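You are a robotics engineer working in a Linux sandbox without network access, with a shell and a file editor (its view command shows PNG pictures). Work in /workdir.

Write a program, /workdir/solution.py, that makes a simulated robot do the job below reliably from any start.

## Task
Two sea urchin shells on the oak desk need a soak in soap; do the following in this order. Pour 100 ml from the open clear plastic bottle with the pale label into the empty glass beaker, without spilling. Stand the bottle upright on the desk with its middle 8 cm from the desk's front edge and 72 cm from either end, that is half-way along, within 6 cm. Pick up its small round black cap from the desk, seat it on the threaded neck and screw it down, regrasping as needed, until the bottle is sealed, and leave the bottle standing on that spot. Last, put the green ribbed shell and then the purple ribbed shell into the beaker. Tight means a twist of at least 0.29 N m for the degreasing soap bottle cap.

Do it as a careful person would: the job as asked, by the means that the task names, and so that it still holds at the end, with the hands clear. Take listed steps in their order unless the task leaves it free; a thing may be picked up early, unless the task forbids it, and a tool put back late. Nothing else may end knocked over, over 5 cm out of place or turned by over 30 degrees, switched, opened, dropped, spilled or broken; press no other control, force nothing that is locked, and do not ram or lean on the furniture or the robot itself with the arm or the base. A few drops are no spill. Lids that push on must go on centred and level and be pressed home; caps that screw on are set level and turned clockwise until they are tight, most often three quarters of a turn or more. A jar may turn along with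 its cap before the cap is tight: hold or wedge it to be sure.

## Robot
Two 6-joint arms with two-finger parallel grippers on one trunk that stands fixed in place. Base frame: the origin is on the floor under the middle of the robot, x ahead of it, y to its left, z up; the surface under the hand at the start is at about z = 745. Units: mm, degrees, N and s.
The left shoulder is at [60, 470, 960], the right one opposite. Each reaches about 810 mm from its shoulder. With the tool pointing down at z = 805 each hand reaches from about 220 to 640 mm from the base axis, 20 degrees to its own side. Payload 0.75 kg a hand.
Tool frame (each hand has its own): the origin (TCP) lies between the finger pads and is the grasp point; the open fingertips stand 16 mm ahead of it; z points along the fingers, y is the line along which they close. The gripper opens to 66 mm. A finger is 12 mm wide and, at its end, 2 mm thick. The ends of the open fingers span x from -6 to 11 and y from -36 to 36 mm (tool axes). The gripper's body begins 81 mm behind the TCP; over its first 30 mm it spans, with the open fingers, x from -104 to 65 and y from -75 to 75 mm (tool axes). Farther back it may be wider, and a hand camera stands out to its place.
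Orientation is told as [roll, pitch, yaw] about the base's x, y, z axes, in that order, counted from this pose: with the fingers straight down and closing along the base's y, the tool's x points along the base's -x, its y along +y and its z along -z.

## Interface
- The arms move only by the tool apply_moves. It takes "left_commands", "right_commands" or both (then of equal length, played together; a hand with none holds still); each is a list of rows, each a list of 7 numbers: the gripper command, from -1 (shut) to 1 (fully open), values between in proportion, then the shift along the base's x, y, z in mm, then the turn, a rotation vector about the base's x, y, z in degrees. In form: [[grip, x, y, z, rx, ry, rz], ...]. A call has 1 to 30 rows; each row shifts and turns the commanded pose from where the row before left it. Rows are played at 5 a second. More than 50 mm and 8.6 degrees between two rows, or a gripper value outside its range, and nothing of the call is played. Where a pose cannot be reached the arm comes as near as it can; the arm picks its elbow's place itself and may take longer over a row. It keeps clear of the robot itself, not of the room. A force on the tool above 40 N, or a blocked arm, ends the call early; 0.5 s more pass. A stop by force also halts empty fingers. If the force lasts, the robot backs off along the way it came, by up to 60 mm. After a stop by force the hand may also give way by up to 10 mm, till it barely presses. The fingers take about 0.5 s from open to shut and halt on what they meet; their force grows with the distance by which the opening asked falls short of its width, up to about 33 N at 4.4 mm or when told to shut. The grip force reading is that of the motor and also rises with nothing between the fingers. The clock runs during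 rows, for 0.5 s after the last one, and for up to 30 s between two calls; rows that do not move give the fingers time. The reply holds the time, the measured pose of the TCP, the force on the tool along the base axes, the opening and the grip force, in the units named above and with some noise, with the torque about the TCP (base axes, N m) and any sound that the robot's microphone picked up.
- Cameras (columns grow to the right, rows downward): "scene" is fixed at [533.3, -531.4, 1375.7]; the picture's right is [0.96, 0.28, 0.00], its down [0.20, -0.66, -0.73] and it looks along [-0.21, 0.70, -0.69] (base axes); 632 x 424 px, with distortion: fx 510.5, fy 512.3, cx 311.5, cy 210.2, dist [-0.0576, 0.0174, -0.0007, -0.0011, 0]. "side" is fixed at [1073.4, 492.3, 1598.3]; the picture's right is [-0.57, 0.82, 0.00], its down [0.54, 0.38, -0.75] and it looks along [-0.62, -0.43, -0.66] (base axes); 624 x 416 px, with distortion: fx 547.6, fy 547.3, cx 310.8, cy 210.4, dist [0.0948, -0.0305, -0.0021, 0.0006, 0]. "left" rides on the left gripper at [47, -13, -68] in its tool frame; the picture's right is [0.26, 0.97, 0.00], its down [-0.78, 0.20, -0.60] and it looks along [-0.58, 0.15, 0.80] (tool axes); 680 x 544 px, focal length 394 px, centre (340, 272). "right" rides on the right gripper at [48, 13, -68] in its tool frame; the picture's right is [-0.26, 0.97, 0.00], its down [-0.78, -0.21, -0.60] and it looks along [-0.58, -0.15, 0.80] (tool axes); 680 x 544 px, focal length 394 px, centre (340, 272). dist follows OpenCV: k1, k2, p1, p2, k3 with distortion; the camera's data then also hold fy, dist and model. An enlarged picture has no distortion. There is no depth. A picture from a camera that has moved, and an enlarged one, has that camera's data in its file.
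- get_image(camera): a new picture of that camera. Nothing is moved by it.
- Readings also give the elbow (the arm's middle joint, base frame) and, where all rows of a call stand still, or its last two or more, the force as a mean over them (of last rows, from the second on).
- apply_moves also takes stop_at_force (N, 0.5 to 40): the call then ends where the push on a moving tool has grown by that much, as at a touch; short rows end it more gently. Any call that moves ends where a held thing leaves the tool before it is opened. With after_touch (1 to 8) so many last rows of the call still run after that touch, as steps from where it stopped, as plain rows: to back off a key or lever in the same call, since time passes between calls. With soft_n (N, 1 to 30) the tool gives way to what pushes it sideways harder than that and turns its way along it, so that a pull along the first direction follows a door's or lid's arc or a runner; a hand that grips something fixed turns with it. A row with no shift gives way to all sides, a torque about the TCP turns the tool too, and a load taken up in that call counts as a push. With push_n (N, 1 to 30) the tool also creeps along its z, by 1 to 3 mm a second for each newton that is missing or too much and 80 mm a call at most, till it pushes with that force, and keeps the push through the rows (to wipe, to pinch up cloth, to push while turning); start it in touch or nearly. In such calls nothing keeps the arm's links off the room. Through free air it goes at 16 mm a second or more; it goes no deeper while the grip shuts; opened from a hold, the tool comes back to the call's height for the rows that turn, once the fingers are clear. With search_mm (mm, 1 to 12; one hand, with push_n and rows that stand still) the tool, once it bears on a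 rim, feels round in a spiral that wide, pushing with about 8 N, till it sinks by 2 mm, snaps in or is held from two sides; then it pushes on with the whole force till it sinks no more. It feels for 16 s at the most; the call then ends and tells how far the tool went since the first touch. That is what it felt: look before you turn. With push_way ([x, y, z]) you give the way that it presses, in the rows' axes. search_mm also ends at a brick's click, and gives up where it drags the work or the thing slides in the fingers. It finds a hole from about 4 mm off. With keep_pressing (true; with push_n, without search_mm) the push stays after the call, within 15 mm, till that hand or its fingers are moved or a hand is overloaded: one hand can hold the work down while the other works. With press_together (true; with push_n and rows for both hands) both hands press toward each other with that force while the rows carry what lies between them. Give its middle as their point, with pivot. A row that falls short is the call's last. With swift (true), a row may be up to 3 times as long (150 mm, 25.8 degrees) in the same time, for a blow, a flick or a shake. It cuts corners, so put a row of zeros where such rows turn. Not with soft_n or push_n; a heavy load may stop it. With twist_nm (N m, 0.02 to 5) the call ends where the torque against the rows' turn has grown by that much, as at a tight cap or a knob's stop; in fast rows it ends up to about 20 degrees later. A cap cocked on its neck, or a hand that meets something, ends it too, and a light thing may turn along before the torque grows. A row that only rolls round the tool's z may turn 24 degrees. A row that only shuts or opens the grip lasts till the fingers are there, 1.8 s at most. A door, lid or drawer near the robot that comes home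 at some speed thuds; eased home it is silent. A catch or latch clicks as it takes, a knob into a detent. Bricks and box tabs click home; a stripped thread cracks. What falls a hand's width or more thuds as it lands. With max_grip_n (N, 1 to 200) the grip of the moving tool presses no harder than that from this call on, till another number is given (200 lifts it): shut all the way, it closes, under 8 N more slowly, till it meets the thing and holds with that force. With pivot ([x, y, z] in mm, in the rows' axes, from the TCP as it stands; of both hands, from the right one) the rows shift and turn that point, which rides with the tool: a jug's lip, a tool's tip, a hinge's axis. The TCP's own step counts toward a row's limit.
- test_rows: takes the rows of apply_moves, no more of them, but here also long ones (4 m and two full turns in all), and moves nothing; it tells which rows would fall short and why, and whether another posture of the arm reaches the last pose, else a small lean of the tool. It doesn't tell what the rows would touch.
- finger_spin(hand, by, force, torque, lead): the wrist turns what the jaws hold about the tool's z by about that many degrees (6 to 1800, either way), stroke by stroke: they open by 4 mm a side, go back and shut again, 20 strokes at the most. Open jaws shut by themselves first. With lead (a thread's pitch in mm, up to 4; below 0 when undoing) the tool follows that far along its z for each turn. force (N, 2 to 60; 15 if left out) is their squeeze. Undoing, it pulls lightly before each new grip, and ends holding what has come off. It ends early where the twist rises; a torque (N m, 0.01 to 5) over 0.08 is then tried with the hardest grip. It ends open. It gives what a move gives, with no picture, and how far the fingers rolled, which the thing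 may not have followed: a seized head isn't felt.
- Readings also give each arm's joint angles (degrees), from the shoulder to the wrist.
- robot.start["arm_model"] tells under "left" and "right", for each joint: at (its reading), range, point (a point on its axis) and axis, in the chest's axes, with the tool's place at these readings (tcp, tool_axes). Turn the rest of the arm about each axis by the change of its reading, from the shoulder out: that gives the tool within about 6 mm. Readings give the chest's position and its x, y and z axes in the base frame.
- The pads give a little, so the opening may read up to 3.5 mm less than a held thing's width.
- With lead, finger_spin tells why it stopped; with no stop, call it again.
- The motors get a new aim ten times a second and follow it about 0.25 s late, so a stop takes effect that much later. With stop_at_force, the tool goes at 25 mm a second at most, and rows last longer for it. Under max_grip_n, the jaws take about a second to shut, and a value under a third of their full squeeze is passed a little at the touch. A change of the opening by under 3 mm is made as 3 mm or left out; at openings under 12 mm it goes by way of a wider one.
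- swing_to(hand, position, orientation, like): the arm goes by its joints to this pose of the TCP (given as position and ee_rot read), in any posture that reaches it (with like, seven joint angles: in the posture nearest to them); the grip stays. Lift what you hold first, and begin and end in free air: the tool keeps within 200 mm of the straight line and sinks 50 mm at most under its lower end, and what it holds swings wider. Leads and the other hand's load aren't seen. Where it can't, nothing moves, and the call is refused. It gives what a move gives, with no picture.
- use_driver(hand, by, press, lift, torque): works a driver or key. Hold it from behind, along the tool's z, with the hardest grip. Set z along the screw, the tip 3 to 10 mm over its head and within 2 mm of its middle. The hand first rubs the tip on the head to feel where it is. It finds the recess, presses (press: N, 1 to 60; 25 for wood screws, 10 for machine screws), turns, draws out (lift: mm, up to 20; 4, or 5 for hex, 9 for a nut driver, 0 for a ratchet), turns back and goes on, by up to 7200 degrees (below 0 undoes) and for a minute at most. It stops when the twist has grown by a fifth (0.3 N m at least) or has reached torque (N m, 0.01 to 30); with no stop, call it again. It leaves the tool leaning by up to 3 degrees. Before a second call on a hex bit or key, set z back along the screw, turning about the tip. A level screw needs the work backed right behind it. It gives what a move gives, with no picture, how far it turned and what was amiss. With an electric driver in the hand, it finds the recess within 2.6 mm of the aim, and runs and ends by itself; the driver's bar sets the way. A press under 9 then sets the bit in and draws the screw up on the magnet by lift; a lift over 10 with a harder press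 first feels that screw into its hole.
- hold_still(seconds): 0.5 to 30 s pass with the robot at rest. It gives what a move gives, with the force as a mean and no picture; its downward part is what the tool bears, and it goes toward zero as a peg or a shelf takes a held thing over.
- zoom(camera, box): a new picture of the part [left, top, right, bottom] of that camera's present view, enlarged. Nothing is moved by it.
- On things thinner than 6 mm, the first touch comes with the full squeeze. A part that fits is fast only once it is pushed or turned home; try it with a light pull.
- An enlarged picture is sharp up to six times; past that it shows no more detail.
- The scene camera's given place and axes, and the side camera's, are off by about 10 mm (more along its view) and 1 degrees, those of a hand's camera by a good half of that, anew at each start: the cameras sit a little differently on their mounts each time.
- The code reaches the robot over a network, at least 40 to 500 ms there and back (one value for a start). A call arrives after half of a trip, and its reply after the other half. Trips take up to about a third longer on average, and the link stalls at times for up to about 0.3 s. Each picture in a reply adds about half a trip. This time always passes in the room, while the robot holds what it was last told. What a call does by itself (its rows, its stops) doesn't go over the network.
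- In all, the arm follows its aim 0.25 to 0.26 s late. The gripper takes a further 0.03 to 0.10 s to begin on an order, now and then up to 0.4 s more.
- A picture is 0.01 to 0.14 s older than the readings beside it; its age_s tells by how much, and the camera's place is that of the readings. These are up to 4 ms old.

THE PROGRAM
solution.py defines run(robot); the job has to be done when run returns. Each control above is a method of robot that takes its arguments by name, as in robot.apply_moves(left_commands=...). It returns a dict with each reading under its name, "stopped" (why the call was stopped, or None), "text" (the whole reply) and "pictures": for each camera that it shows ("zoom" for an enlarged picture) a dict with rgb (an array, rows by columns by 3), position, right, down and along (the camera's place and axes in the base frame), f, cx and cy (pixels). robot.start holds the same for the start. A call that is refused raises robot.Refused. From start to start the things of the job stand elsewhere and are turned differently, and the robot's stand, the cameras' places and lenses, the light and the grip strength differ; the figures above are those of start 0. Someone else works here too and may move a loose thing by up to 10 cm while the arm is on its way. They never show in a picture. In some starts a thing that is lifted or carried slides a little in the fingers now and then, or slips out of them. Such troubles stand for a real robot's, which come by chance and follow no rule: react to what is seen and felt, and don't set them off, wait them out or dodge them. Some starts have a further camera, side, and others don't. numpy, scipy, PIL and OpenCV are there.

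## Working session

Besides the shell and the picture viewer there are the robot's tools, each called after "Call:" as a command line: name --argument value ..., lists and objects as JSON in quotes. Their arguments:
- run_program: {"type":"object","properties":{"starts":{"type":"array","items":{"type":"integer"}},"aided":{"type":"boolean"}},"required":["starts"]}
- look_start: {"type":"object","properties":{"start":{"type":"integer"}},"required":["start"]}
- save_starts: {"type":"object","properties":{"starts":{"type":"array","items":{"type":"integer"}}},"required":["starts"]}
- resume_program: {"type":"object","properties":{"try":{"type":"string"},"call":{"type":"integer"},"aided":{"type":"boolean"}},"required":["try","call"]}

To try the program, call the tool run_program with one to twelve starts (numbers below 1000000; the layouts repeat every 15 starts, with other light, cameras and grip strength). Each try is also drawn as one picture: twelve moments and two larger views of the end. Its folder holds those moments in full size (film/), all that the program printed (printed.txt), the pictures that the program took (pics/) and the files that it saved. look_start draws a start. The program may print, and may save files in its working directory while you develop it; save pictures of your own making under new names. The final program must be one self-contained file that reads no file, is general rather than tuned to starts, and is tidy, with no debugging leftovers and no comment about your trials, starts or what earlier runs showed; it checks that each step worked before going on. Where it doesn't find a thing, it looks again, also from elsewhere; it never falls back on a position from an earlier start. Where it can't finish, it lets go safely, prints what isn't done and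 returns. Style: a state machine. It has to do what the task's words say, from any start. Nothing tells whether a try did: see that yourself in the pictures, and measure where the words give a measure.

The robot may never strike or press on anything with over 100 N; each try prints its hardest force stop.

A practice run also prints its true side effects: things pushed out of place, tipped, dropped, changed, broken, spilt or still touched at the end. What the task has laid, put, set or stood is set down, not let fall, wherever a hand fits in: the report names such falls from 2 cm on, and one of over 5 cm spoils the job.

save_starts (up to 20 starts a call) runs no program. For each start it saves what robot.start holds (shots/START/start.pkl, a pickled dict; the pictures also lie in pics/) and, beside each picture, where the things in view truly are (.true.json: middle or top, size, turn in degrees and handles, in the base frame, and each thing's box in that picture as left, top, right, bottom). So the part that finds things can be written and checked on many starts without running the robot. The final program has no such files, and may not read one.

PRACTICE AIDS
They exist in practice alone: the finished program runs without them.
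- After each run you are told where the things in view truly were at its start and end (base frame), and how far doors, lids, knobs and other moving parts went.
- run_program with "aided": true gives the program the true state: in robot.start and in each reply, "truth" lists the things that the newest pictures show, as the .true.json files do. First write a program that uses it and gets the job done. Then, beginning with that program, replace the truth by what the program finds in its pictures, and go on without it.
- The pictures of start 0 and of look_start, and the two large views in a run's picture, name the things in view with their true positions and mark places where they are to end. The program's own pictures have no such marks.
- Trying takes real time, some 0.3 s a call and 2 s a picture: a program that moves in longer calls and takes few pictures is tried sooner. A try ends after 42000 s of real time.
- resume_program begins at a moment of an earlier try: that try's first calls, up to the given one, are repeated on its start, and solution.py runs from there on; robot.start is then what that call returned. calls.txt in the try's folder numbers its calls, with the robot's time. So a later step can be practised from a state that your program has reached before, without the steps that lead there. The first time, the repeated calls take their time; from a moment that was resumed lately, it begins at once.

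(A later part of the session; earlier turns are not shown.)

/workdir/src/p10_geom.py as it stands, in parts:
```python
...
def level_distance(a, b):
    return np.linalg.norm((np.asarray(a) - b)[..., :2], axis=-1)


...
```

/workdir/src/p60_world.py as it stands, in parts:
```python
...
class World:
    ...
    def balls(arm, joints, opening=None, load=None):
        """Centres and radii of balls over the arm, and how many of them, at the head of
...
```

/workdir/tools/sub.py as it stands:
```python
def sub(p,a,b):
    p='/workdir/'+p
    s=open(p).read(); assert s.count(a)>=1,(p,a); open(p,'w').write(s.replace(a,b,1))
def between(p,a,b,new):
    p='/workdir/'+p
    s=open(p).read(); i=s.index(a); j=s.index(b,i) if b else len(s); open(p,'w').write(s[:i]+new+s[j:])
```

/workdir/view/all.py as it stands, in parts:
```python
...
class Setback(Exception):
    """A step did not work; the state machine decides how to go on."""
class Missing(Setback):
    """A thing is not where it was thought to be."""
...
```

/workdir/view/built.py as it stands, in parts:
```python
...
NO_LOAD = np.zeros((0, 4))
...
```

```bash
cd /workdir; cat src/p80_pour.py
```

```text
# ---------------------------------------------------------------------------
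# Pouring
# ---------------------------------------------------------------------------

BOTTLE_HEIGHT, NECK_RADIUS = 158.0, 13.0
# For each tilt, where the lip goes: how far short of the beaker's axis, how far over its rim.
TILTS = (0.0, 20.0, 40.0, 55.0, 65.0, 75.0, 85.0, 100.0)
LIP_SHORT = (88.0, 66.0, 42.0, 24.0, 14.0, 12.0, 11.0, 9.0)
LIP_OVER = (98.0, 98.0, 89.0, 70.0, 52.0, 33.0, 22.0, 17.0)
POURING_HOLDS = [Hold.planned("bottle", dip, 75.0, (0.0, 0.0, -5.0), -1.0) for dip in (16.0, 23.0)]


def pour_pose(hold, beaker, azimuth, side, tilt):
    """The tool's pose for the bottle tilted to the hand's left (side 1) or right (-1)."""
    tilt = np.asarray(tilt, float)
    frame = axis_turn(2, azimuth)
    axes = frame @ axis_turn(0, -side * tilt) @ hold.upright
    lip = hold.foot + np.array([0.0, side * NECK_RADIUS, BOTTLE_HEIGHT]) @ hold.upright
    short, over = (np.interp(tilt, TILTS, table)[..., None] for table in (LIP_SHORT, LIP_OVER))
    aim = beaker + (SHAPES["beaker"].height + over) * UP - side * short * frame[..., 1]
    return aim - axes @ lip, axes


@dataclass
class PourWay:
    cost: float
    azimuth: float
    side: float


def pour_ways(world, arm, hold, start):
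    """Ways to tilt the bottle, brought from start, over the beaker; the best come first."""
    beaker, ways = world.places["beaker"], []
    azimuths, awkward = azimuths_for(arm, beaker, 50.0)
    for side in (1.0, -1.0):
        places, axes = pour_pose(hold, beaker, azimuths[:, None], side, np.arange(0.0, 105.0, 8.0))
        joints = arm.kin.inverse(places, axes, hold.bend)
        in_sight = 3.0 * side * arm.side        # the bottle had best be beyond the watcher
        cost = awkward + in_sight + 0.02 * level_distance(places[:, 0], start) + np.maximum(
            way_cost(world, arm, joints, 5.0, opening=58.0, load=NO_LOAD, ignore=("bottle",)),
            way_cost(world, arm, joints, 8.0, opening=58.0, load=hold.load,
                     ignore=("bottle", "beaker")))
        ways += [PourWay(*way, side) for way in zip(cost, azimuths) if np.isfinite(way[0])]
    return sorted(ways, key=lambda way: way.cost)


class Gauge:
    """Reads the beaker's content in the pictures of a camera that stands still.

    On the near wall the surface shows as a thin bright line, and the glass bottom as two,
    where the dark soap begins. On the far wall the soap ends at the height of the surface."""

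    RADIUS, ML_PER_MM = 32.85, 3.39
    STEP = 0.2
    HEIGHTS = np.arange(-8.0, 66.0, STEP)

    def __init__(self, foot):
        self.foot = foot
        self.bottom_seen = np.zeros_like(self.HEIGHTS)      # the best sign of it at each height

    def walls(self, view):
        """Log colours on the near and on the far wall, along slightly slanted level lines:
        by height, slant and spoke."""
        across = np.linspace(-1.0, 1.0, 33)
        spokes = self.RADIUS * heading(bearing(self.foot - view.origin) + 42.0 * across)
        heights = self.HEIGHTS[:, None, None] + np.outer(np.linspace(-3.0, 3.0, 25), across)
        rungs = self.foot + heights[..., None] * UP
        logs = np.log(cv2.GaussianBlur(view.rgb.astype(np.float32), (0, 0), 1.0) + 8.0)
        return [sampled(logs, view.project(points).reshape(len(rungs), -1, 2)).reshape(rungs.shape)
                for points in (rungs - spokes, rungs + spokes)]

    def above(self, values, height):
        return values.take(np.arange(len(values)) + round(height / self.STEP), axis=0, mode="clip")

    @staticmethod
    def share(contrast):
        """About what share of each line's spokes has a clear contrast."""
        return np.nan_to_num(np.tanh(contrast / 0.15)).clip(0.0).mean(axis=-1)

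    def fall(self, values):
        """How much the values fall from just under each height to just over it."""
        return self.above(values, -0.8) - self.above(values, 0.8)

    def read(self, view):
        """The content in ml; 0 while there is no more than a puddle."""
        near, far = self.walls(view)
        grey, heights = near.mean(axis=-1), self.HEIGHTS
        line = self.share(grey - np.maximum(self.above(grey, -0.8), self.above(grey, 0.8)))
        begins = self.share(0.3 * self.fall(near[..., 0])).max(axis=1)
        ends = self.share(-self.fall(far[..., 0]) - 0.03).max(axis=1)
        bottom_seen = np.maximum(self.bottom_seen, (line + self.above(line, -1.4)).max(axis=1)
                                 + ndimage.maximum_filter1d(begins, 9))
        bottom = heights[(bottom_seen * (np.abs(heights - 3.0) < 8.0)).argmax()]
        surface = line.max(axis=1) + 0.5 * ndimage.maximum_filter1d(ends, 21)
        surface *= (heights > bottom + 6.5) & (heights < 62.0)
        content = self.ML_PER_MM * (heights[surface.argmax()] - bottom) * (surface.max() > 0.72)
        if content > 45.0:          # a puddle's rim may pass for the bottom
            self.bottom_seen = bottom_seen
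        return content


class Pouring:
    """One pour, watched by the other hand's camera.

    The soap clings in the neck until the bottle is tipped some degrees past the tilt at
    which it stops running. So the bottle is tipped slowly until the first gush comes;
    for the rest it is tipped briefly too far and left at the tilt that gives the amount."""

    FIRST_TILT, LAST_TILT = 76.0, 104.0
    BLIND_TILT = 95.0               # with nothing seen by then, the watcher looks from elsewhere
    ML_PER_DEGREE = 10.5
    CLING = 7.5                     # degrees from where it stops to where it starts anew
    FIRST_GUSH, CLOSE_ENOUGH = 26.0, 5.0

    def __init__(self, crew, arm, way, before=None):
        """If a pour was broken off, before is that one."""
        self.crew, self.arm, self.way = crew, arm, way
        self.watcher = crew.other(arm)
        self.beaker = crew.world.places["beaker"]
        self.tilt = self.content = 0.0
        self.stops_at = before.stops_at if before else 0.0
        self.blind_sights = before.blind_sights if before else []
        self.width = self.overview = self.gauge = None
        self.reads = []

    def pose(self, tilt):
        return pour_pose(self.arm.hold, self.beaker, self.way.azimuth, self.way.side, tilt)

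    def joints(self, tilts):
        return self.arm.kin.inverse(*self.pose(tilts), self.arm.hold.bend)

    def crowd(self):
        """Balls over all that the pouring arm sweeps through."""
        return self.crew.world.balls(self.arm, self.joints(np.arange(0.0, 105.0, 13.0)))

    def vantages(self):
        """The watcher's postures, the best first: near, low, and with oak behind the beaker."""
        world, target = self.crew.world, self.beaker + 30.0 * UP
        joints, eyes = world.vantages(self.watcher, target, (230, 280, 340, 400, 470),
                                      (15, 20, 26, 33), ("beaker",), self.crowd(), 34.0)
        sights = unit(target - eyes)
        cost = (np.abs(np.degrees(np.arcsin(-sights[:, 2])) - 20.0)
                + 0.06 * np.linalg.norm(target - eyes, axis=1)
                + 25.0 * (sights @ world.desk.inward).clip(0.0)
                + 0.04 * joint_distance(joints, self.watcher.joints)
                + sum(50.0 * (sights @ blind > 0.95) for blind in self.blind_sights))
        return joints[np.argsort(cost)]

    def watchable(self):
        """Whether the watcher can check the beaker's place from above, then watch it fill."""
        rim = self.beaker + SHAPES["beaker"].height * UP
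        above, _ = self.crew.world.vantages(self.watcher, rim, *RIM_SIGHTS, ("beaker",),
                                            self.crowd())
        return len(above) > 10 and len(self.vantages()) > 10

    def picture(self):
        corners = np.vstack([circle(42.0, 12) + self.beaker + z * UP for z in (-5.0, 90.0)])
        return self.crew.zoom(self.overview, corners)

    def swing(self, tilt):
        count = int(abs(tilt - self.tilt) / 4.0) + 2
        path = self.joints(np.linspace(self.tilt, tilt, count)[1:])
        self.crew.follow(self.arm, path, speed=20.0, rest=3)
        self.tilt = tilt

    def tip(self, *tilts):
        """Plays one row for each tilt, if the bottle still sits in the fingers as it did."""
        if abs(self.arm.width - self.width) > 1.6:
            raise BadHold("the bottle has slid in the fingers")
        self.crew.send(self.arm, self.arm.orders_along(self.joints(np.array(tilts))))
        self.tilt = tilts[-1]

    def await_calm(self):
        """Reads the beaker's content once nothing more is running into it."""
        for _ in range(12):
            view = self.picture()
            before, self.content = self.content, self.gauge.read(view)
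            self.crew.keep("g%d" % self.crew.robot.count, view); self.reads.append(round(self.content))
            if abs(self.content - before) < 2.0:
                return
            self.crew.pause(1.0)

    def check_places(self):
        """Has the watcher check that the beaker is still there, and that the bottle sits in
        the fingers as it was gripped. Gives the beaker's place as the watcher sees it."""
        crew, arm = self.crew, self.arm
        foot = arm.hold.point(arm.pose)
        bottle, view = crew.measure("bottle", foot, self.watcher, SLANT_SIGHTS,
                                 crew.world.balls(arm, arm.joints, load=NO_LOAD))
        log("watcher sees bottle", None if bottle is None else bottle - foot); crew.keep("collar", view)
        beaker, _ = crew.measure("beaker", self.beaker, self.watcher, RIM_SIGHTS, self.crowd())
        log("watcher sees", None if beaker is None else beaker - self.beaker)
        if beaker is None or level_distance(beaker, self.beaker) > 12.0:
            raise Missing("beaker")
        expected = [foot, foot + beaker - self.beaker]      # the arms' measures differ a little
        if bottle is None or level_distance(expected, bottle).min() > 9.0:
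            raise BadHold("the bottle has slid in the fingers")
        self.width = arm.width
        return beaker

    def aim(self):
        """Brings the bottle's mouth over the beaker, and takes the watcher to where it has a
        good sight of the beaker's lower half."""
        crew = self.crew
        crew.carry(self.arm, *self.pose(0.0))
        crew.ring("carried", self.arm)
        seen = self.check_places()
        self.swing(self.FIRST_TILT)
        crew.settle(self.arm, self.joints(self.tilt), 1.0)
        crew.ring("tilted", self.arm)
        rim = circle(60.0, 8) + seen + SHAPES["beaker"].height * UP
        crew.confirm("beaker", [crew.zoom(crew.look(self.watcher), rim)], foot=seen)
        crew.go(self.watcher, self.vantages()[0], within=3.0)
        self.overview, self.gauge = crew.look(self.watcher), Gauge(seen)

    def fill(self):
        """Pours until the beaker holds the amount; what it holds is then in content."""
        self.await_calm()
        limit = min(self.BLIND_TILT + 3.0 * len(self.blind_sights), self.LAST_TILT)
        while self.content < self.FIRST_GUSH and self.tilt < limit:
            self.tip(*[self.tilt + 1.0] * 3)
            self.await_calm()
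            self.stops_at = max(self.stops_at, self.tilt)
        log("first gush", self.tilt, self.reads); self.reads = []
        if self.content < self.FIRST_GUSH:
            self.blind_sights.append(unit(self.beaker + 30.0 * UP - self.overview.origin))
            raise Setback("no soap is seen in the beaker")
        if self.tilt < self.stops_at - 2.0:
            self.swing(self.stops_at - 2.0)
        if self.content < POUR_ML - 35.0:
            rest = self.stops_at + (POUR_ML - 12.0 - self.content) / self.ML_PER_DEGREE
            self.gush(max(self.stops_at + self.CLING, rest), 3, rest)
        cling = self.CLING
        while self.content < POUR_ML - self.CLOSE_ENOUGH:
            if self.stops_at > self.LAST_TILT or cling > 2.0 * self.CLING:
                raise Setback("no more soap comes")
            cling += 0.7 * (self.gush(self.stops_at + cling, 1, self.stops_at - 2.0) < 2.5)

    def gush(self, peak, rows, rest):
        """Tips the bottle to peak for so many rows, then back to rest; gives the gain in ml."""
        before = self.content
        self.tip((self.tilt + peak) / 2.0, *[peak] * rows, (peak + rest) / 2.0, rest, rest)
        self.await_calm()
        log("tip", "%.1f %.1f %.1f" % (self.stops_at, peak - self.stops_at, rest), rows, self.reads); self.reads = []
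        if self.content < before - 10.0:
            raise Missing("beaker", "no longer shows what was in it")
        self.stops_at += (self.content - before) / self.ML_PER_DEGREE
        return self.content - before
```

```bash
cd /workdir; cat > /tmp/e.py <<'EOF'
from sub import *
sub('src/p80_pour.py','''                                 crew.world.balls(arm, arm.joints, load=NO_LOAD))''','''                                    crew.world.balls(arm, arm.joints, load=NO_LOAD))''')
sub('src/p80_pour.py','''        if beaker is None or level_distance(beaker, self.beaker) > 12.0:
            raise Missing("beaker")
''','''        if beaker is None:
            raise Missing("beaker")
        if level_distance(beaker, self.beaker) > 12.0:
            crew.world.places["beaker"] = beaker
            raise Setback("the beaker has been moved")
''')
EOF
PYTHONPATH=tools python /tmp/e.py; cat src/p00_head.py; sed -n 1,60p src/p10_geom.py; cat src/p30_calib.py; cat tools/build.py
```

```text
"""Pour soap into a beaker, stand and cap the bottle, and put two shells in to soak.

The hand cameras first calibrate the arms (the zero errors of the joints and the
cameras' mounts), so that things can be measured and reached to about a millimetre.
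A state machine (class Job) then does the steps in turn and checks each of them.
Units are mm, degrees, N and ml; places are in the robot's base frame.
"""
import collections
import contextlib
import copy
import itertools
from dataclasses import dataclass, replace

import cv2
import numpy as np
from scipy import ndimage, sparse
from scipy.optimize import least_squares
from scipy.sparse.csgraph import dijkstra
from scipy.spatial.distance import cdist
from scipy.spatial.transform import Rotation


POUR_ML = 100.0
DESK_HEIGHT, DESK_LENGTH = 745.0, 1440.0
SPOT_DEPTH = 80.0           # the bottle is to stand this far from the desk's front edge

# ---------------------------------------------------------------------------
# Geometry
# ---------------------------------------------------------------------------

UP = np.array([0.0, 0.0, 1.0])
LEVEL = np.eye(3)[:2]                       # the two level directions
TOOL_DOWN = np.diag([-1.0, 1.0, -1.0])      # the tool's axes at orientation [0, 0, 0]


def axis_turn(axis, angle):
    """Rotation about base axis 0, 1 or 2; angle may be an array."""
    angle = np.radians(angle)
    cos, sin = np.cos(angle), np.sin(angle)
    i, j = (axis + 1) % 3, (axis + 2) % 3
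    turn = np.zeros(np.shape(angle) + (3, 3))
    turn[..., axis, axis] = 1.0
    turn[..., i, i] = turn[..., j, j] = cos
    turn[..., j, i], turn[..., i, j] = sin, -sin
    return turn


def from_rotvec(vector):
    return Rotation.from_rotvec(np.array(vector, float), degrees=True).as_matrix()


def to_rotvec(turn):
    return Rotation.from_matrix(turn).as_rotvec(degrees=True)


def flipped(matrix):
    return np.swapaxes(matrix, -1, -2)


def to_turned(axes):
    """Angles between the successive orientations of a stack."""
    return np.linalg.norm(to_rotvec(axes[1:] @ flipped(axes[:-1])), axis=1)


def unit(vector):
    return vector / np.maximum(np.linalg.norm(vector, axis=-1, keepdims=True), 1e-9)


def heading(angle):
    """Level unit vector at this angle from the base's x."""
    angle = np.radians(angle)
    return np.stack([np.cos(angle), np.sin(angle), np.zeros_like(angle)], axis=-1)


def bearing(vector):
    return np.degrees(np.arctan2(vector[..., 1], vector[..., 0]))


def wrapped(angle):
    return (angle + 180.0) % 360.0 - 180.0


def level_distance(a, b):
    return np.linalg.norm((np.asarray(a) - b)[..., :2], axis=-1)


# ---------------------------------------------------------------------------
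# Self-calibration
# ---------------------------------------------------------------------------

# How far off things may be: six joint zeros, then the camera's shift and turn.
ERROR_SPREAD = np.array([0.5, 0.4, 0.5, 2.0, 2.0, 5.0, 7.0, 7.0, 8.0, 0.6, 0.6, 0.6])


def features(view):
    grey = cv2.createCLAHE(2.0, (6, 6)).apply(cv2.cvtColor(view.rgb, cv2.COLOR_RGB2GRAY))
    sift = cv2.SIFT_create(2500, contrastThreshold=0.015, enable_precise_upscale=True)
    points, looks = sift.detectAndCompute(grey, None)
    if len(points) < 2:
        return np.zeros((2, 2)), np.zeros((2, 128), np.float32)
    return np.array([p.pt for p in points]), np.sqrt(looks / looks.sum(axis=1, keepdims=True))


def matched_rays(one, other, found_one, found_other, most=40):
    """Camera rays of the spots that two views share, or None if there are too few."""
    likeness = found_one[1] @ found_other[1].T
    index = np.arange(len(likeness))
    best = likeness.argmax(axis=1)
    mutual = likeness.argmax(axis=0)[best] == index
    first = likeness[index, best]
    likeness[index, best] = -1.0
    good = mutual & (1.0 - first < 0.64 * (1.0 - likeness.max(axis=1)))
    pixels_a, pixels_b = found_one[0][good], found_other[0][best[good]]
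    rays_a, rays_b = one.local_rays(pixels_a), other.local_rays(pixels_b)
    skew = np.cross(rays_a @ one.axes.T, rays_b @ other.axes.T) @ unit(other.origin - one.origin)
    on_fingers = np.linalg.norm(pixels_a - pixels_b, axis=1) < 4.0
    keep = (np.abs(skew) < 0.2) & ~on_fingers
    rays_a, rays_b, pixels_a = rays_a[keep], rays_b[keep], pixels_a[keep]
    if len(rays_a) < 12:
        return None
    _, fits = cv2.findEssentialMat(rays_a[:, :2] / rays_a[:, 2:], rays_b[:, :2] / rays_b[:, 2:],
                                   np.eye(3), cv2.USAC_MAGSAC, 0.999, 1.5 / one.focal[0])
    if fits is None or fits.sum() < 12:
        return None
    # Spread the chosen matches over the picture: one from each cell first.
    fits = np.flatnonzero(fits)
    cells = (pixels_a[fits] // 50) @ [1, 100]
    rank = np.array([np.sum(cells[:k] == cells[k]) for k in range(len(cells))])
    chosen = fits[np.argsort(rank, kind="stable")[:most]]
    return rays_a[chosen], rays_b[chosen]


class Calibration:
    """Finds both arms' errors from the spots that pictures of the hand cameras share:
    with the right errors, the two rays to each spot meet."""

    def __init__(self, arms):
        self.arms = arms
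        self.views, self.found, self.pairs = [], [], []
        self.covariance = np.diag(np.tile(ERROR_SPREAD, 2) ** 2)

    def add(self, view):
        found = features(view)
        for k, other in enumerate(self.views):
            if np.linalg.norm(other.origin - view.origin) > 20.0:
                rays = matched_rays(other, view, self.found[k], found)
                if rays:
                    self.pairs.append((np.full(len(rays[0]), k),
                                       np.full(len(rays[0]), len(self.views)), *rays))
        self.views.append(view)
        self.found.append(found)

    def solve(self):
        if not self.pairs:
            return
        first, second, rays_a, rays_b = map(np.concatenate, zip(*self.pairs))
        motor = np.array([v.motor for v in self.views])
        read_origin = np.array([v.read_origin for v in self.views])
        read_axes = np.array([v.read_axes for v in self.views])
        spread = np.tile(ERROR_SPREAD, 2)

        def misses(scaled):
            origin, axes = read_origin.copy(), read_axes.copy()
            for arm, errors in zip(self.arms, (scaled * spread).reshape(2, -1)):
                own = np.array([v.arm is arm for v in self.views])
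                origin[own], axes[own] = arm.true_camera(motor[own], origin[own], axes[own], errors)
            a = np.einsum("nij,nj->ni", axes[first], rays_a)
            b = np.einsum("nij,nj->ni", axes[second], rays_b)
            base = unit(origin[second] - origin[first])
            off_a, off_b = np.cross(base, a), np.cross(base, b)
            slope = np.sqrt(np.sum(off_a ** 2 + off_b ** 2, axis=1))
            return np.degrees(np.sum(off_a * b, axis=1) / np.maximum(slope, 0.1))

        scaled = np.zeros(len(spread))
        for reach in np.r_[np.geomspace(4.0, 0.1, 12), [0.1] * 4]:
            miss = misses(scaled)
            slopes = np.column_stack([(misses(scaled + step) - miss) / 1e-3
                                      for step in 1e-3 * np.eye(len(spread))])
            weight = 1.0 / (4.0 * (reach ** 2 + miss ** 2))
            normal = slopes.T @ (slopes * weight[:, None]) + np.eye(len(spread))
            scaled -= np.linalg.solve(normal, slopes.T @ (weight * miss) + scaled)
        self.covariance = np.linalg.inv(normal) * np.outer(spread, spread)
        self.agreement = np.mean(np.abs(miss) < 0.25)
        for arm, errors in zip(self.arms, (scaled * spread).reshape(2, -1)):
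            arm.zero, arm.mount = errors[:6], errors[6:]
        for view in self.views:
            view.place()

    def doubt(self, arm):
        """How well (mm) the fingertips' place is known as seen from the arm's camera."""
        first = 12 * self.arms.index(arm)
        return np.sqrt(np.diag(self.covariance)[first + 6:first + 9].max())

"""src/p*.py -> one file without the development statements"""
import ast,glob,re,sys
src=''.join(open(f).read() for f in sorted(glob.glob('/workdir/src/p*.py')))
tree=ast.parse(src); lines=src.split('\n')
starts=[0]
for l in lines: starts.append(starts[-1]+len(l)+1)
DEV=re.compile(r'^(log\(|[\w.]+\.(keep|ring|report|checkpoint)\(|self\.reads\b|self\.kept\b|trace\b)')
spans=[]
for node in ast.walk(tree):
    if isinstance(node,ast.stmt):
        a,b=starts[node.lineno-1]+node.col_offset,starts[node.end_lineno-1]+node.end_col_offset
        if isinstance(node,ast.FunctionDef) and node.name=='report': spans.append((a,b+1))
        elif isinstance(node,(ast.Expr,ast.Assign)) and DEV.match(src[a:b]): spans.append((a,b))
spans=[s for s in spans if not any(o!=s and o[0]<=s[0] and s[1]<=o[1] for o in spans)]
for a,b in sorted(spans,reverse=True): src=src[:a]+'\0'+src[b:]
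src=re.sub(r'; \0','',src)
src=re.sub(r'\n *\0(?=\n)','',src)
assert '\0' not in src
src=src.replace('bottle, view = crew.measure(','bottle, _ = crew.measure(')
src=re.sub(r'\n{4,}','\n\n\n',src)
src=re.sub(r'([^\n])\n\n(# -{20,}\n# [^\n]*\n# -{20,})',r'\1\n\n\n\2',src)
compile(src,'solution','exec')
out=sys.argv[1] if len(sys.argv)>1 else '/workdir/view/built.py'
open(out,'w').write(src)
for n,l in enumerate(src.split('\n'),1):
    if len(l)>100: print('long',n,len(l),l.strip()[:60])
    if re.search(r'\blog\(|\.keep\(|\.ring\(|\.tr\(|; ',re.sub(r'""".*|#.*|"[^"]*"|np\.log','',l)): print('left?',n,l.strip()[:90])
print(src.count('\n'),'lines')
```

```bash
cd /workdir/dev; (OMP_NUM_THREADS=1 timeout 560 python mc.py 0 22 0.3 > /tmp/mc1.txt 2>&1 &) ; SLID=0.15 OMP_NUM_THREADS=1 timeout 560 python mc.py 30 50 0.3 > /tmp/mc2.txt 2>&1; sleep 5; tail -30 /tmp/mc1.txt | cut -c1-220; echo; tail -30 /tmp/mc2.txt | cut -c1-220
```

```text
0 fail of 22

31 L1 ok t368 cpu53 sw15 worst (-1.5, 'take_bottle')   
32 L2 ok t391 cpu60 sw17 worst (-5.0, 'aim_bottle')   1x Setback in take_bottle: the right arm has no free way
36 L6 ok t317 cpu44 sw10 worst (-4.2, 'take_bottle') ('green shell', [-42.0, -36.0])  
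42 L12 ok t345 cpu27 sw14 worst (-5.9, 'take_bottle')   
45 L0 ok t457 cpu30 sw17 worst (-8.5, 'take_bottle') ('bottle', [-44.0, 1.0]) ['pass_shell'] 
46 L1 ok t451 cpu29 sw25 worst (-4.9, 'take_bottle')   
47 L2 ok t413 cpu29 sw21 worst (8.9, 'free_bottle')   1x Setback in take_bottle: the right arm has no free way
0 fail of 20
```

```bash
cd /workdir; cat solution.py; grep -n "COLUMN\|out of reach\|2.0 \* match\|has been moved" src/*.py; cat src/p50_sight.py
```

```text
import sys; sys.path.insert(0,'/workdir/dev')
import lib
def run(robot): lib.dev_run(robot,cached=False)
src/p10_geom.py:123:        """Elbow-up joints (NaN out of reach); bend is the sign of the wrist's bend."""
src/p40_rig.py:38:            short = arm.astray or "out of reach" in self.reply["text"]
src/p60_world.py:18:COLUMN = 98.0               # the robot keeps each hand so far from its shoulder's axis
src/p60_world.py:133:        column = (level_distance(centres, arm.kin.shoulder) - radii - COLUMN)[..., :-12]
src/p70_crew.py:159:            raise Setback(f"the {name} has been moved")
src/p78_handle.py:26:    return match[shifts > 14].max() > 2.0 * match[shifts <= 14].max() + 0.04
src/p80_pour.py:199:            raise Setback("the beaker has been moved")


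# ---------------------------------------------------------------------------
# Finding things
# ---------------------------------------------------------------------------

# Cross-sections of a finger of the open gripper: z, x from and to, y from and to.
FINGER = [(16, -2, 8, 33, 35), (0, -9, 11, 33, 42), (-30, -21, 17, 36, 54),
          (-50, -28, 26, 38, 60), (-66, -21, 19, 38, 60)]


def unhidden(view):
    """Mask of the pixels that the hand's own fingers do not hide."""
    mask = np.ones(view.rgb.shape[:2], np.uint8)
    place, axes = view.arm.kin.forward(view.motor + view.arm.zero)
    corners = np.array([(x, y + view.width / 2.0 - 33.0, z + 1.0) for z, x0, x1, y0, y1 in FINGER
                        for x in (x0 - 1, x1 + 1) for y in (y0 - 1, y1 + 1)])
    for side in (1, -1):
        local = (place + (corners * [1, side, 1]) @ axes.T - view.origin) @ view.axes
        pixels = local[:, :2] / np.maximum(local[:, 2:], 5.0) * view.focal + view.centre
        cv2.fillConvexPoly(mask, cv2.convexHull(pixels.astype(np.int32)), 0)
    return mask > 0


def tones(view):
    """Log brightness, log red/green and log blue/green; NaN behind the fingers."""
    if view.tones is None:
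        logs = np.log(cv2.GaussianBlur(view.rgb.astype(np.float32), (0, 0), 0.7) + 8.0)
        red, green, blue = np.moveaxis(logs, -1, 0)
        view.tones = np.dstack([0.4 * red + 0.45 * green + 0.15 * blue, red - green, blue - green])
        view.tones[~unhidden(view)] = np.nan
    return view.tones


def sampled(image, pixels):
    """The image at these pixels (an array of rows of them); NaN outside it."""
    return cv2.remap(image, pixels.astype(np.float32), None, cv2.INTER_LINEAR,
                     borderValue=(np.nan,) * 4)


def circle(radius, count, axis=UP):
    first = unit(np.cross(axis, heading(30.0) if abs(axis[2]) > 0.7 else UP))
    spokes = heading(np.arange(count) * 360.0 / count)
    return radius * spokes @ np.array([first, np.cross(axis, first), axis])


def revolved(profile, axis):
    """Points on a round surface; the profile lists radius and height along the axis."""
    return np.vstack([circle(radius, 90, axis) + height * axis for radius, height in profile])


def darkness(tone):
    return -tone[..., 0]


def dimness(tone):
    """Lack of red light; differences among dark tones count for little."""
    return -2.5 * np.log(np.exp(tone[..., 0] + 0.5 * tone[..., 1]) + 150.0)


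def blackness(tone):
    return 0.7 * (tone[..., 2] - tone[..., 1] - tone[..., 0])


def greenness(tone):
    return -2.0 * (0.55 * tone[..., 1] + 0.45 * tone[..., 2])


def purpleness(tone):
    return np.minimum(-greenness(tone), 2.0 * tone[..., 1:].min(axis=-1) + 0.2).clip(-0.1)


class Ring:
    """A thin dark ring, by which a clear thing is found."""

    all_round = 0.3                 # the extra weight of its faintest quarter
    spans = (4.0, 1.2, 0.4)         # how far each round of the fit searches

    def __init__(self, height, radius, gap, shade, fits):
        self.height, self.radius, self.shade = height, radius, shade
        self.least_fit, self.sure_fit = fits    # under sure_fit, one picture is not enough
        self.radii = (radius - gap, radius, radius + gap)

    @staticmethod
    def contrast(inner, on, outer):
        return np.tanh((on - np.maximum(inner, outer)).clip(-0.03) / 0.3)

    def probes(self, view, centre, axis, span):
        return [circle(radius, 48, axis) for radius in self.radii]


class Lump:
    """A solid round thing that stands out by its shade."""

    all_round = 2.0
    spans = (10.0, 3.5, 1.2, 0.4)

    def __init__(self, height, profile, shade, fits, play=0.0):
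        """If it may lie tilted, play tells how far that can move its outline."""
        self.height, self.profile, self.shade, self.play = height, profile, shade, play
        self.least_fit, self.sure_fit = fits
        self.radius = max(radius for radius, _ in profile)
        self.radii = (0.0, 0.65 * self.radius, self.radius + 10.0)

    @staticmethod
    def contrast(inner, on, outer):
        return np.tanh((np.minimum(inner, on) - outer).clip(-0.1) / 0.6)

    def probes(self, view, centre, axis, span):
        """Points just inside and just outside the outline that this view has of it."""
        surface = revolved(self.profile, axis)
        outward = circle(1.0, 48, unit(centre - view.origin))
        outline = surface[(unit(centre + surface - view.origin) @ outward.T).argmax(axis=0)]
        gap = max(0.4 * span, np.linalg.norm(centre - view.origin) / view.focal[0])
        gap = np.maximum(gap, self.play * np.tile([0.0, 0.5, 1.0], 16)[:, None])
        return [outline - 2.0 * gap * outward, outline - gap * outward, outline + gap * outward]


class Outline:
    """A round thing of convex parts. From near by it is measured by its edges, whichever
    side of them is the darker."""

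    def __init__(self, *profiles):
        self.profiles, self.shade = profiles, np.asarray

    @staticmethod
    def contrast(one_side, other_side):
        return np.tanh(np.linalg.norm(one_side - other_side, axis=-1) / 0.4)

    def edges(self, view, centre, axis):
        """For each part, evenly spaced points on the outline that this view has of it."""
        for profile in self.profiles:
            surface = revolved(profile, axis)
            pixels = view.project(centre + surface).astype(np.float32)
            hull = cv2.convexHull(pixels, returnPoints=False).ravel()
            hull = np.r_[hull, hull[0]]
            along = np.r_[0.0, np.cumsum(np.linalg.norm(np.diff(pixels[hull], axis=0), axis=1))]
            yield resampled(surface[hull], along, np.arange(64) / 64.0 * along[-1])

    def probes(self, view, centre, axis, span):
        edges = np.array(list(self.edges(view, centre, axis)))
        across = unit(np.cross(np.gradient(edges, axis=1), centre + edges - view.origin))
        gap = max(0.18 * span, np.linalg.norm(centre - view.origin) / view.focal[0])
        return [np.vstack(edges + side * gap * across) for side in (-1.0, 1.0)]

    def fit(self, view, centre, axis, reach):
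        """Its place, looked for within reach of centre, and how well it fits there. Its
        size in the picture tells its distance."""
        sight = unit(centre - view.origin)
        across = circle(1.0, 4, sight)[:2]
        centre = refine(self, [view], centre, axis, across, (reach, 0.4 * reach))[0]
        free = np.vstack([across, 4.0 * sight])
        return refine(self, [view], centre, axis, free, (1.5, 0.7, 0.3))[:2]

    def hide(self, view, centre, axis):
        """Leaves what it covers out of further fits in this view."""
        for edge in self.edges(view, centre, axis):
            corners = view.project(centre + 1.05 * edge).round().astype(np.int32)
            cv2.fillConvexPoly(tones(view), corners, (np.nan,) * 3)


def scan(shape, views, low, high, z, step=1.25):
    """The few places, in a level rectangle at height z, where the views show the shape
    best, each with its score."""
    pad = int(shape.radii[-1] / step) + 2
    xs, ys = (np.arange(a - pad * step, b + pad * step, step) for a, b in zip(low, high))
    places = np.dstack([*np.meshgrid(xs, ys, indexing="ij"), np.full((len(xs), len(ys)), z)])
    shifts = [np.round(circle(r / step, 16)[:, :2]).astype(int) + pad for r in shape.radii]
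    rows, cols = len(xs) - 2 * pad, len(ys) - 2 * pad
    total, seen = np.zeros((2, 16, rows, cols), np.float32)
    for view in views:
        laid = sampled(shape.shade(tones(view)), view.project(places))
        laid[level_distance(places, view.origin) > 1.7 * (view.origin[2] - z)] = np.nan
        for k, spoke in enumerate(zip(*shifts)):
            score = shape.contrast(*(laid[i:i + rows, j:j + cols] for i, j in spoke))
            known = ~np.isnan(score)
            np.add(total[k], score, out=total[k], where=known)
            seen[k] += known
    spokes = np.sort(total / (seen + 1.0), axis=0)
    score = spokes.mean(axis=0) + shape.all_round * spokes[:4].mean(axis=0)
    peaks = (score == ndimage.maximum_filter(score, 25)) & (score > 0.65 * score.max())
    found = zip(places[pad:-pad, pad:-pad][peaks], score[peaks])
    return sorted(found, key=lambda peak: -peak[1])[:3]


def refine(shape, views, centre, axis=UP, free=LEVEL, spans=None):
    """Shifts the shape along the free directions until it fits the views best. Gives its
    place, how well it fits (up to 1), and how many whole outlines of it were in sight."""
    steps = np.column_stack(grid(*[np.linspace(-1.0, 1.0, 9)] * len(free))) @ free
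    for span in spans or shape.spans:
        trials = centre + span * steps
        scores = np.hstack([shape.contrast(*(
            shape.shade(sampled(tones(view), view.project(trials[:, None] + probe)))
            for probe in shape.probes(view, centre, axis, span))) for view in views])
        seen = np.sum(~np.isnan(scores), axis=1)
        fit = np.nansum(scores, axis=1) / (seen + 4.0)
        centre = trials[fit.argmax()]
    return centre, fit.max(), seen[fit.argmax()] / 48.0


def shell_profile(radius, height):
    lift = np.radians(np.arange(-60.0, 91.0, 15.0))
    return list(zip(radius * np.cos(lift), height / 2.0 * np.sin(lift)))


CAP_PROFILE = [(17.0, -8.0), (17.0, 8.0)]
CAPPED_BOTTLE = Lump(153.0, CAP_PROFILE, blackness, (0.2, 0.3))
SHAPES = {"purple shell": Lump(12.0, shell_profile(21.0, 25.0), purpleness, (0.2, 0.25), 4.5),
          "green shell": Lump(11.5, shell_profile(20.0, 24.0), greenness, (0.17, 0.23), 4.5),
          "cap": Lump(8.0, CAP_PROFILE, blackness, (0.27, 0.35)),
          "bottle": Ring(142.0, 15.3, 2.6, darkness, (0.2, 0.4)),
          "beaker": Ring(94.3, 34.8, 2.8, dimness, (0.1, 0.25))}


def warmth_at(view, places):
    """How much like oak these places look; NaN where the robot's plate hides them."""
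    warmth = cv2.GaussianBlur(tones(view)[..., 1] - tones(view)[..., 2], (0, 0), 1.0)
    laid = sampled(warmth, view.project(places))
    drop = view.origin[2] - places[..., 2]
    over = view.origin + (places - view.origin) * ((view.origin[2] - PLATE[1, 2]) / drop)[..., None]
    hidden = ((np.minimum(over[..., 0], places[..., 0]) < PLATE[1, 0] + 15.0)
              & (np.abs(over[..., 1]) < PLATE[1, 1] + 15.0))
    laid[hidden | (level_distance(places, view.origin) > 3.0 * drop)] = np.nan
    return laid


def seen_mean(values):
    """Mean over the views that show a value; near 0 where few do."""
    return np.nansum(values, axis=0) / (np.sum(~np.isnan(values), axis=0) + 0.5)


def front_edge(views, things, z):
    """The strongest straight border of oak in front of the things: a point on it, and
    the direction into the desk."""
    xs, ys = np.arange(0.0, 1100.0, 5.0), np.arange(-800.0, 900.0, 5.0)
    places = np.dstack([*np.meshgrid(xs, ys, indexing="ij"), np.full((len(xs), len(ys)), z)])
    slopes = seen_mean([np.tanh(np.array(np.gradient(warmth_at(v, places))) / 0.08) for v in views])
    steep = np.hypot(*slopes) > 0.1
    lines = []
    for inward in heading(np.arange(-75.0, 75.0, 0.5)):
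        nearest = things[np.argmin(things @ inward)]
        bins = np.round((nearest - places[steep]) @ inward / 5.0).astype(int)
        votes = np.bincount(bins.clip(0, 70), slopes[:, steep].T @ inward[:2], 71)
        best = 1 + votes[1:-1].argmax()
        lines.append((votes[best], nearest - (5.0 * best - 4.0) * inward, inward))
    _, point, inward = max(lines, key=lambda line: line[0])
    return np.r_[point[:2], z], inward


def edge_middle(views, point, inward):
    """The middle of the desk's front edge, and whether an end of it was clearly seen.
    The given point of the edge has oak on both sides of it."""
    along = np.arange(-1600.0, 1600.0, 5.0)
    stations = point + along[:, None] * np.cross(UP, inward)
    places = stations + np.array([10.0, 18.0, 26.0])[:, None, None] * inward
    warmth = np.array([warmth_at(view, places).mean(axis=0) for view in views])
    for arm in {view.arm for view in views}:
        own = np.array([view.arm is arm for view in views])
        warmth[own] -= np.nanmedian(warmth[own][:, np.abs(along) < 400.0])
    oak = seen_mean(np.clip(2.0 + warmth / 0.14, -1.0, 1.0))
    rise = np.tanh((np.roll(warmth, -2, axis=1) - np.roll(warmth, 2, axis=1)) / 0.25)
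    half = int(DESK_LENGTH / 10.0)
    ends = np.array([np.roll(seen_mean(rise), half), -np.roll(seen_mean(rise), -half)])
    fit = np.convolve(oak, np.ones(2 * half + 1), "same") + 30.0 * ends.sum(axis=0)
    best = fit.argmax()
    rival = fit[np.abs(along - along[best]) > 30.0].max()
    log("edge", ends[:, best], fit[best] - rival)
    return stations[best], ends[:, best].max() > 0.55 and fit[best] > rival + 10.0
```

```bash
cd /workdir; cat src/p85_cap.py src/p88_shell.py; grep -rh "agree" runs/00[56]*/printed.txt runs/00[56]*/out.txt 2>/dev/null | head; grep -n "worst" dev/mc.py
```

```text
# ---------------------------------------------------------------------------
# Capping
# ---------------------------------------------------------------------------

COLLAR_DEPTH = BOTTLE_HEIGHT - SHAPES["bottle"].height
CAP_OUTLINE = Outline([(17.0, -7.8), (17.0, 7.0), (16.0, 8.0)])
NECK_OUTLINE = Outline([(17.0, -1.3), (17.0, 0.0)], [(14.0, 0.0), (14.0, 16.5)])
# Level holds of the standing bottle, which leave room over its neck.
STEADYING_HOLDS = [Hold.planned("bottle", dip, height, (0.0, 0.0, -2.0), -1.0)
                   for dip, height in ((9.0, 80.0), (16.0, 72.0))]


@dataclass
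class CapWay:
    cost: float
    steadying: Grasp        # of the bottle, by the other hand
    hold: Hold              # of the cap
    stroke: np.ndarray      # the azimuths through which the hand turns the cap


def strokes(world, arm, hold, top, crowd):
    """The best stroke (cost, azimuths) by which this hold turns a cap on the bottle."""
    azimuths = bearing(top - arm.kin.shoulder) + np.arange(100.0, -101.0, -10.0)
    feet = top + np.array([-14.0, 10.0, 35.0])[:, None] * UP
    joints = arm.kin.inverse(*hold.pose(feet, azimuths[:, None]), hold.bend)
    costs = way_cost(world, arm, joints, opening=50.0, load=NO_LOAD, crowd=crowd,
                     ignore=("bottle", "cap"))
    ways = [(costs[first:first + count].max() + 60.0 / (count - 1), azimuths[first:first + count])
            for count in (6, 8, 10, 13) for first in range(len(azimuths) - count + 1)]
    return min(ways, key=lambda way: way[0])


def cap_ways(world, foot):
    """Ways to steady the bottle that stands at foot with one hand and cap it with the other."""
    world, cap = world.imagined("bottle", foot), world.places["cap"]
    for holder, capper in itertools.permutations(world.arms):
        grasps = [(grasp_at(world, capper, hold, cap, extra).cost, extra, hold)
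                  for hold, extra in fingertip_holds("cap")]
        grasps = sorted((g for g in grasps if np.isfinite(g[0])), key=lambda g: g[0])[:5]
        for steady in STEADYING_HOLDS:
            azimuths, costs = approaches(world, holder, steady, foot)
            for k in np.argsort(costs)[:np.isfinite(costs).sum()][:9:2]:
                joints = holder.kin.inverse(*steady.pose(foot, azimuths[k]), steady.bend)
                crowd = world.balls(holder, joints, 56.0, NO_LOAD)
                for _, extra, hold in grasps:
                    cost, stroke = strokes(world, capper, hold, foot + BOTTLE_HEIGHT * UP, crowd)
                    if np.isfinite(cost):
                        cost = grasp_at(world, capper, hold, cap, cost + extra, crowd=crowd).cost
                        steadying = Grasp(costs[k], holder, steady, foot, azimuths[k])
                        yield CapWay(costs[k] + cost, steadying, hold, stroke)


def cap_in_hand(view, pose, hold):
    """Where the hand's own view shows the middle of the held cap, and by how much it has
    swivelled between the pads."""
    expected = hold.point(pose, SHAPES["cap"].height)
    fits = []
    for swivel, reach in itertools.product((0, -2, 2, -5, 5, -9, 9, -16, 16, -25, 25), (2.0, 10.0)):
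        axis = pose[1] @ axis_turn(1, swivel) @ hold.axis
        middle, fit = CAP_OUTLINE.fit(view, expected, axis, reach)
        unlikely = 0.003 * abs(swivel) + 0.006 * np.linalg.norm(middle - expected)
        fits.append((fit - unlikely, middle, swivel))
    return max(fits, key=lambda fit: fit[0])[1:]


class Capping:
    """Seats the held cap on the bottle, which the other hand steadies, and screws it down."""

    SEATED = -7.0           # a cap that is lower than this has slid over the neck
    AIM_SHORT = 0.5         # the arm yields outward as it bears down
    FIRM, TIGHT = 0.33, 0.55    # twists as read, which includes some of the wrist's friction
    LEAST_TURN, MOST_TURN = 95.0, 900.0

    def __init__(self, crew, arm, stroke):
        self.crew, self.arm, self.stroke = crew, arm, stroke
        self.hold, self.as_taken = arm.hold, replace(arm.hold)
        self.top = np.r_[crew.world.places["bottle"][:2], arm.hold.taken_from[2] + BOTTLE_HEIGHT]
        self.cap_height = None      # once it sits on the neck
        self.turned = self.turned_firmly = 0.0

    def pose(self, height, azimuth):
        """The tool's pose with the cap's lower edge this far over the bottle's top."""
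        return self.hold.pose(self.top + height * UP, azimuth)

    def joints(self, height, azimuths):
        return self.arm.kin.inverse(*self.pose(height, np.array(azimuths)), self.hold.bend)

    @property
    def height(self):
        return (self.hold.point(self.arm.pose) - self.top)[2]

    @property
    def twist(self):
        """The torque with which the cap resists being turned."""
        along = self.arm.pose[1][:, 2]
        return self.arm.moment @ along / along[2]

    def report(self, tag):
        arm = self.arm
        log(tag, "t %.0f" % self.crew.reply["t"], self.hold.point(arm.pose) - self.top, "az %.0f" % self.hold.azimuth(arm.pose[1]),
            "w", arm.width, self.crew.reply["stopped"], self.crew.tr("bottle"))

    def measure_cap(self):
        """Notes how the cap sits in the fingers; gives the picture, with the cap left out."""
        view, hold, (place, axes) = self.crew.look(self.arm), self.hold, self.arm.pose
        self.crew.keep("cap%d" % self.crew.robot.count, view)
        middle, swivel = cap_in_hand(view, (place, axes), hold)
        log("cap in hand", (middle - hold.point((place, axes), 8.0)) @ axes, swivel)
        hold.upright = hold.upright @ axis_turn(1, -swivel)
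        hold.foot = (middle - place) @ axes - SHAPES["cap"].height * hold.axis
        if (np.linalg.norm(hold.foot - self.as_taken.foot) > 6.0
                or hold.axis @ self.as_taken.axis < 0.98):
            hold.upright, hold.foot = self.as_taken.upright, self.as_taken.foot
            raise BadHold("the cap has slid in the fingers")
        CAP_OUTLINE.hide(view, middle, axes @ hold.axis)
        return view

    def line_up(self):
        """Brings the cap closely over the neck, measuring both in the same pictures."""
        arm, azimuth = self.arm, self.stroke[0]
        self.measure_cap()
        for height in (9.0, 4.0, 3.5, 3.0):
            self.crew.ease(arm, *self.pose(height, azimuth), within=0.15 * height)
            view = self.measure_cap()
            collar, fit = NECK_OUTLINE.fit(view, self.top - COLLAR_DEPTH * UP, UP, 6.0)
            log("neck", collar + COLLAR_DEPTH * UP - self.top, "%.2f" % fit)
            if fit > 0.45:
                self.top = collar + COLLAR_DEPTH * UP - self.AIM_SHORT * heading(azimuth)
            self.report("over")
            if self.height < 6.0 and level_distance(self.hold.point(arm.pose), self.top) < 0.6:
                return

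    def wall_brightness(self, view):
        """How bright the view is where the lower half of the cap's wall should be."""
        edge = self.hold.point(self.arm.pose)
        wall = edge + 17.0 * heading(bearing(view.origin - edge) + np.arange(-45.0, 46.0, 3.0))
        pixels = view.project([wall + 3.0 * UP, wall + 6.0 * UP])
        return np.nanmean(sampled(tones(view), pixels)[..., 0])

    def lower(self):
        """Lowers the cap, and tells whether it has slid over the neck, rather than given
        way in the fingers. If it bears on the rim, the hand feels for the way."""
        crew, arm, azimuth = self.crew, self.arm, self.stroke[0]
        dark = self.wall_brightness(crew.look(arm))
        crew.glide(arm, *self.pose(-9.0, azimuth), speed=2.5, rest=3)
        self.report("first")
        if self.height < -5.0:
            crew.glide(arm, *self.pose(-15.0, azimuth), speed=2.5, rest=3)
            self.report("seated")
        if self.height > self.SEATED:
            crew.feel_down(arm)
            self.report("searched")
        view = crew.look(arm); crew.keep("down%d" % crew.robot.count, view)
        _, swivel = cap_in_hand(view, arm.pose, self.hold)
        log("cap down", _ - 8.0 * UP - self.top, swivel, "wall %.2f %.2f" % (dark, self.wall_brightness(view)))
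        return (self.height < self.SEATED and abs(swivel) < 10.0
                and self.wall_brightness(view) < dark + 0.3)

    def seat(self):
        """Sets the cap on the neck."""
        self.measure_cap()
        self.crew.carry(self.arm, *self.pose(32.0, self.stroke[0]))
        for _ in range(3):
            self.line_up()
            if self.lower():
                self.arm.hold, self.cap_height = None, self.height
                return
            self.take_off()
        raise BadHold("the cap does not slide over the neck")

    def take_off(self):
        """Turns the cap back and lifts it off."""
        self.arm.hold = self.hold
        self.turn_back(self.height)
        self.crew.glide(self.arm, *self.pose(32.0, self.stroke[0]), speed=6.0)

    def turn_back(self, height):
        """Turns the hand about the neck to the start of its stroke."""
        middle = self.stroke.mean()
        now = middle + wrapped(self.hold.azimuth(self.arm.pose[1]) - middle)
        path = self.joints(height, np.linspace(now, self.stroke[0], 12))
        self.crew.follow(self.arm, path, rest=2)

    def regrip(self):
        """Takes hold of the cap on the neck at the start of a stroke."""
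        crew, arm = self.crew, self.arm
        crew.set_grip(arm, 52.0)
        if np.linalg.norm(self.hold.point(arm.pose) - self.top) > 25.0:
            crew.go(arm, self.joints(35.0, self.stroke[0]), within=2.0)
            crew.ease(arm, *self.pose(self.cap_height, self.stroke[0]))
        self.turn_back(self.cap_height)
        crew.settle(arm, self.joints(self.cap_height, self.stroke[0]), 1.0)
        crew.squeeze(arm, "cap", 200.0)

    def turn(self):
        """One stroke, pressing lightly; tells whether the cap is tight. If the fingers
        are too weak for TIGHT, they slip on the cap at a twist that is still enough."""
        azimuths = np.arange(self.stroke[0] - 5.0, self.stroke[-1] - 1.0, -5.0)
        path, twist, tight = self.joints(self.cap_height - 3.0, azimuths), 0.0, False
        trace = []
        while len(path) and not tight:
            part, path = np.split(path, [1 if twist > 0.2 else 3])
            self.crew.send(self.arm, self.arm.orders_along(part))
            before, twist = twist, self.twist
            self.turned += 5.0 * len(part)
            self.turned_firmly += 5.0 * (twist > self.FIRM)
            tight = (before > 0.2 and twist > self.TIGHT) or self.turned_firmly >= 25.0
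            trace.append("%.0f:%.2f" % (self.turned, twist))
        log(*trace); self.report("turned")
        self.cap_height = max(self.height, self.cap_height - 1.3)
        return tight

    def screw(self):
        """Turns the cap stroke by stroke until it is tight."""
        self.regrip()
        while not self.turn():
            if self.turned > self.MOST_TURN:
                self.take_off()
                raise BadHold("the cap does not take the thread")
            self.regrip()
        if self.turned < self.LEAST_TURN:
            self.take_off()
            raise BadHold("the cap is cocked")
        self.crew.set_grip(self.arm, 52.0)
        self.crew.keep("tight", self.crew.look(self.arm))


# ---------------------------------------------------------------------------
# Shells
# ---------------------------------------------------------------------------

RELEASE_PLAY = 5.0          # the fingers open by this much to let a shell go
RELAY_COST = 15.0
HOVER = 35.0                # a shell waits this far over the place where it is let go


def finger_points(opening):
    """Points along the outer edges of both fingers, tool axes."""
    table = np.array(FINGER[::-1], float)
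    z = np.arange(-50.0, 17.0, 2.0)
    low, high, outer = (np.interp(z, table[:, 0], table[:, k]) for k in (1, 2, 4))
    return np.vstack([np.column_stack([x, side * (outer + opening / 2.0 - 33.0), z])
                      for x in (low, high) for side in (1.0, -1.0)])


def release_place(hold, axes, opening):
    """Where the tool, turned like axes, holds a shell lowest in the beaker's mouth; from
    the beaker's foot."""
    middle = axes @ (hold.foot + SHAPES[hold.name].height * hold.axis)
    fingers = finger_points(opening + 1.0) @ axes.T - middle
    too_wide = np.hypot(fingers[:, 0], fingers[:, 1]) > Gauge.RADIUS - 3.0
    return (SHAPES["beaker"].height + 2.0 - fingers[too_wide, 2].min()) * UP - middle


@dataclass
class Drop:
    cost: float
    axes: np.ndarray
    bend: float


def drops(world, arm, hold):
    """Ways for this arm to lower a shell into the beaker's mouth."""
    beaker = world.places["beaker"]
    azimuths, awkward = azimuths_for(arm, beaker)
    for dip, bend in itertools.product((90.0, 80.0, 70.0, 60.0, 50.0, 42.0), (1.0, -1.0)):
        axes = tool_axes(azimuths, dip)
        offset = release_place(hold, tool_axes(0.0, dip), 47.0)
        places = beaker + axis_turn(2, azimuths) @ offset
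        joints = arm.kin.inverse(places[:, None] + np.array([0.0, HOVER])[:, None] * UP,
                                 axes[:, None], bend)
        costs = awkward + (90.0 - dip) / 4.0 + way_cost(
            world, arm, joints, opening=48.0, load=NO_LOAD, ignore=("beaker", hold.name))
        yield Drop(costs.min(), axes[costs.argmin()], bend)


def shows_afloat(view, name, beaker):
    """Whether the view shows this shell in the beaker, bright on the dark soap."""
    points = beaker + 38.0 * UP + np.array([circle(radius, 24) for radius in (8, 16, 22, 27)])
    tone = sampled(tones(view), view.project(points))
    log("afloat", name, np.mean((SHAPES[name].shade(tone) > 0.15) & (tone[..., 0] > 3.7)))
    return np.mean((SHAPES[name].shade(tone) > 0.15) & (tone[..., 0] > 3.7)) > 0.08


def best_grasp(world, arm, name, foot):
    return min((grasp_at(world, arm, hold, foot, extra) for hold, extra in fingertip_holds(name)),
               key=lambda way: way.cost)


@dataclass
class ShellWay:
    cost: float
    grasp: Grasp
    relay: Grasp | None     # how the shell is first laid down for the other hand


def shell_ways(world, name):
    for arm, other in itertools.permutations(world.arms):
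        grasp = best_grasp(world, arm, name, world.places[name])
        direct, second = (min(drop.cost for drop in drops(world, hand, grasp.hold))
                          for hand in (arm, other))
        yield ShellWay(grasp.cost + direct, grasp, None)
        if np.isfinite(grasp.cost) and second + RELAY_COST < direct:
            for foot in world.free_spots(name)[:5]:
                relay = grasp_at(world, arm, grasp.hold, foot)
                cost = relay.cost + best_grasp(world, other, name, foot).cost + second
                yield ShellWay(grasp.cost + cost + RELAY_COST, grasp, relay)

24:        s.reply={'t':0,'stopped':None,'left_gripper_force':0,'right_gripper_force':0}; s.events=[]; s.state=None; s.worst=(99,None); s.twist=0; s.swings=0; s.faults=0
49:        if g<s.worst[0]: s.worst=(round(float(g),1),s.state)
100:    return f,'%d L%d %s t%.0f cpu%.0f sw%d worst %s %s %s %s'%(seed,seed%15,'ok' if not f.to_do else 'FAIL',f.reply['t'],time.time()-t,f.swings,f.worst,f.moved or '',odd or '',' | '.join(lines))
108:        if every or 'FAIL' in r or 'x ' in r or "'L" in r or 'worst (-' in r: print(r[:420])
```

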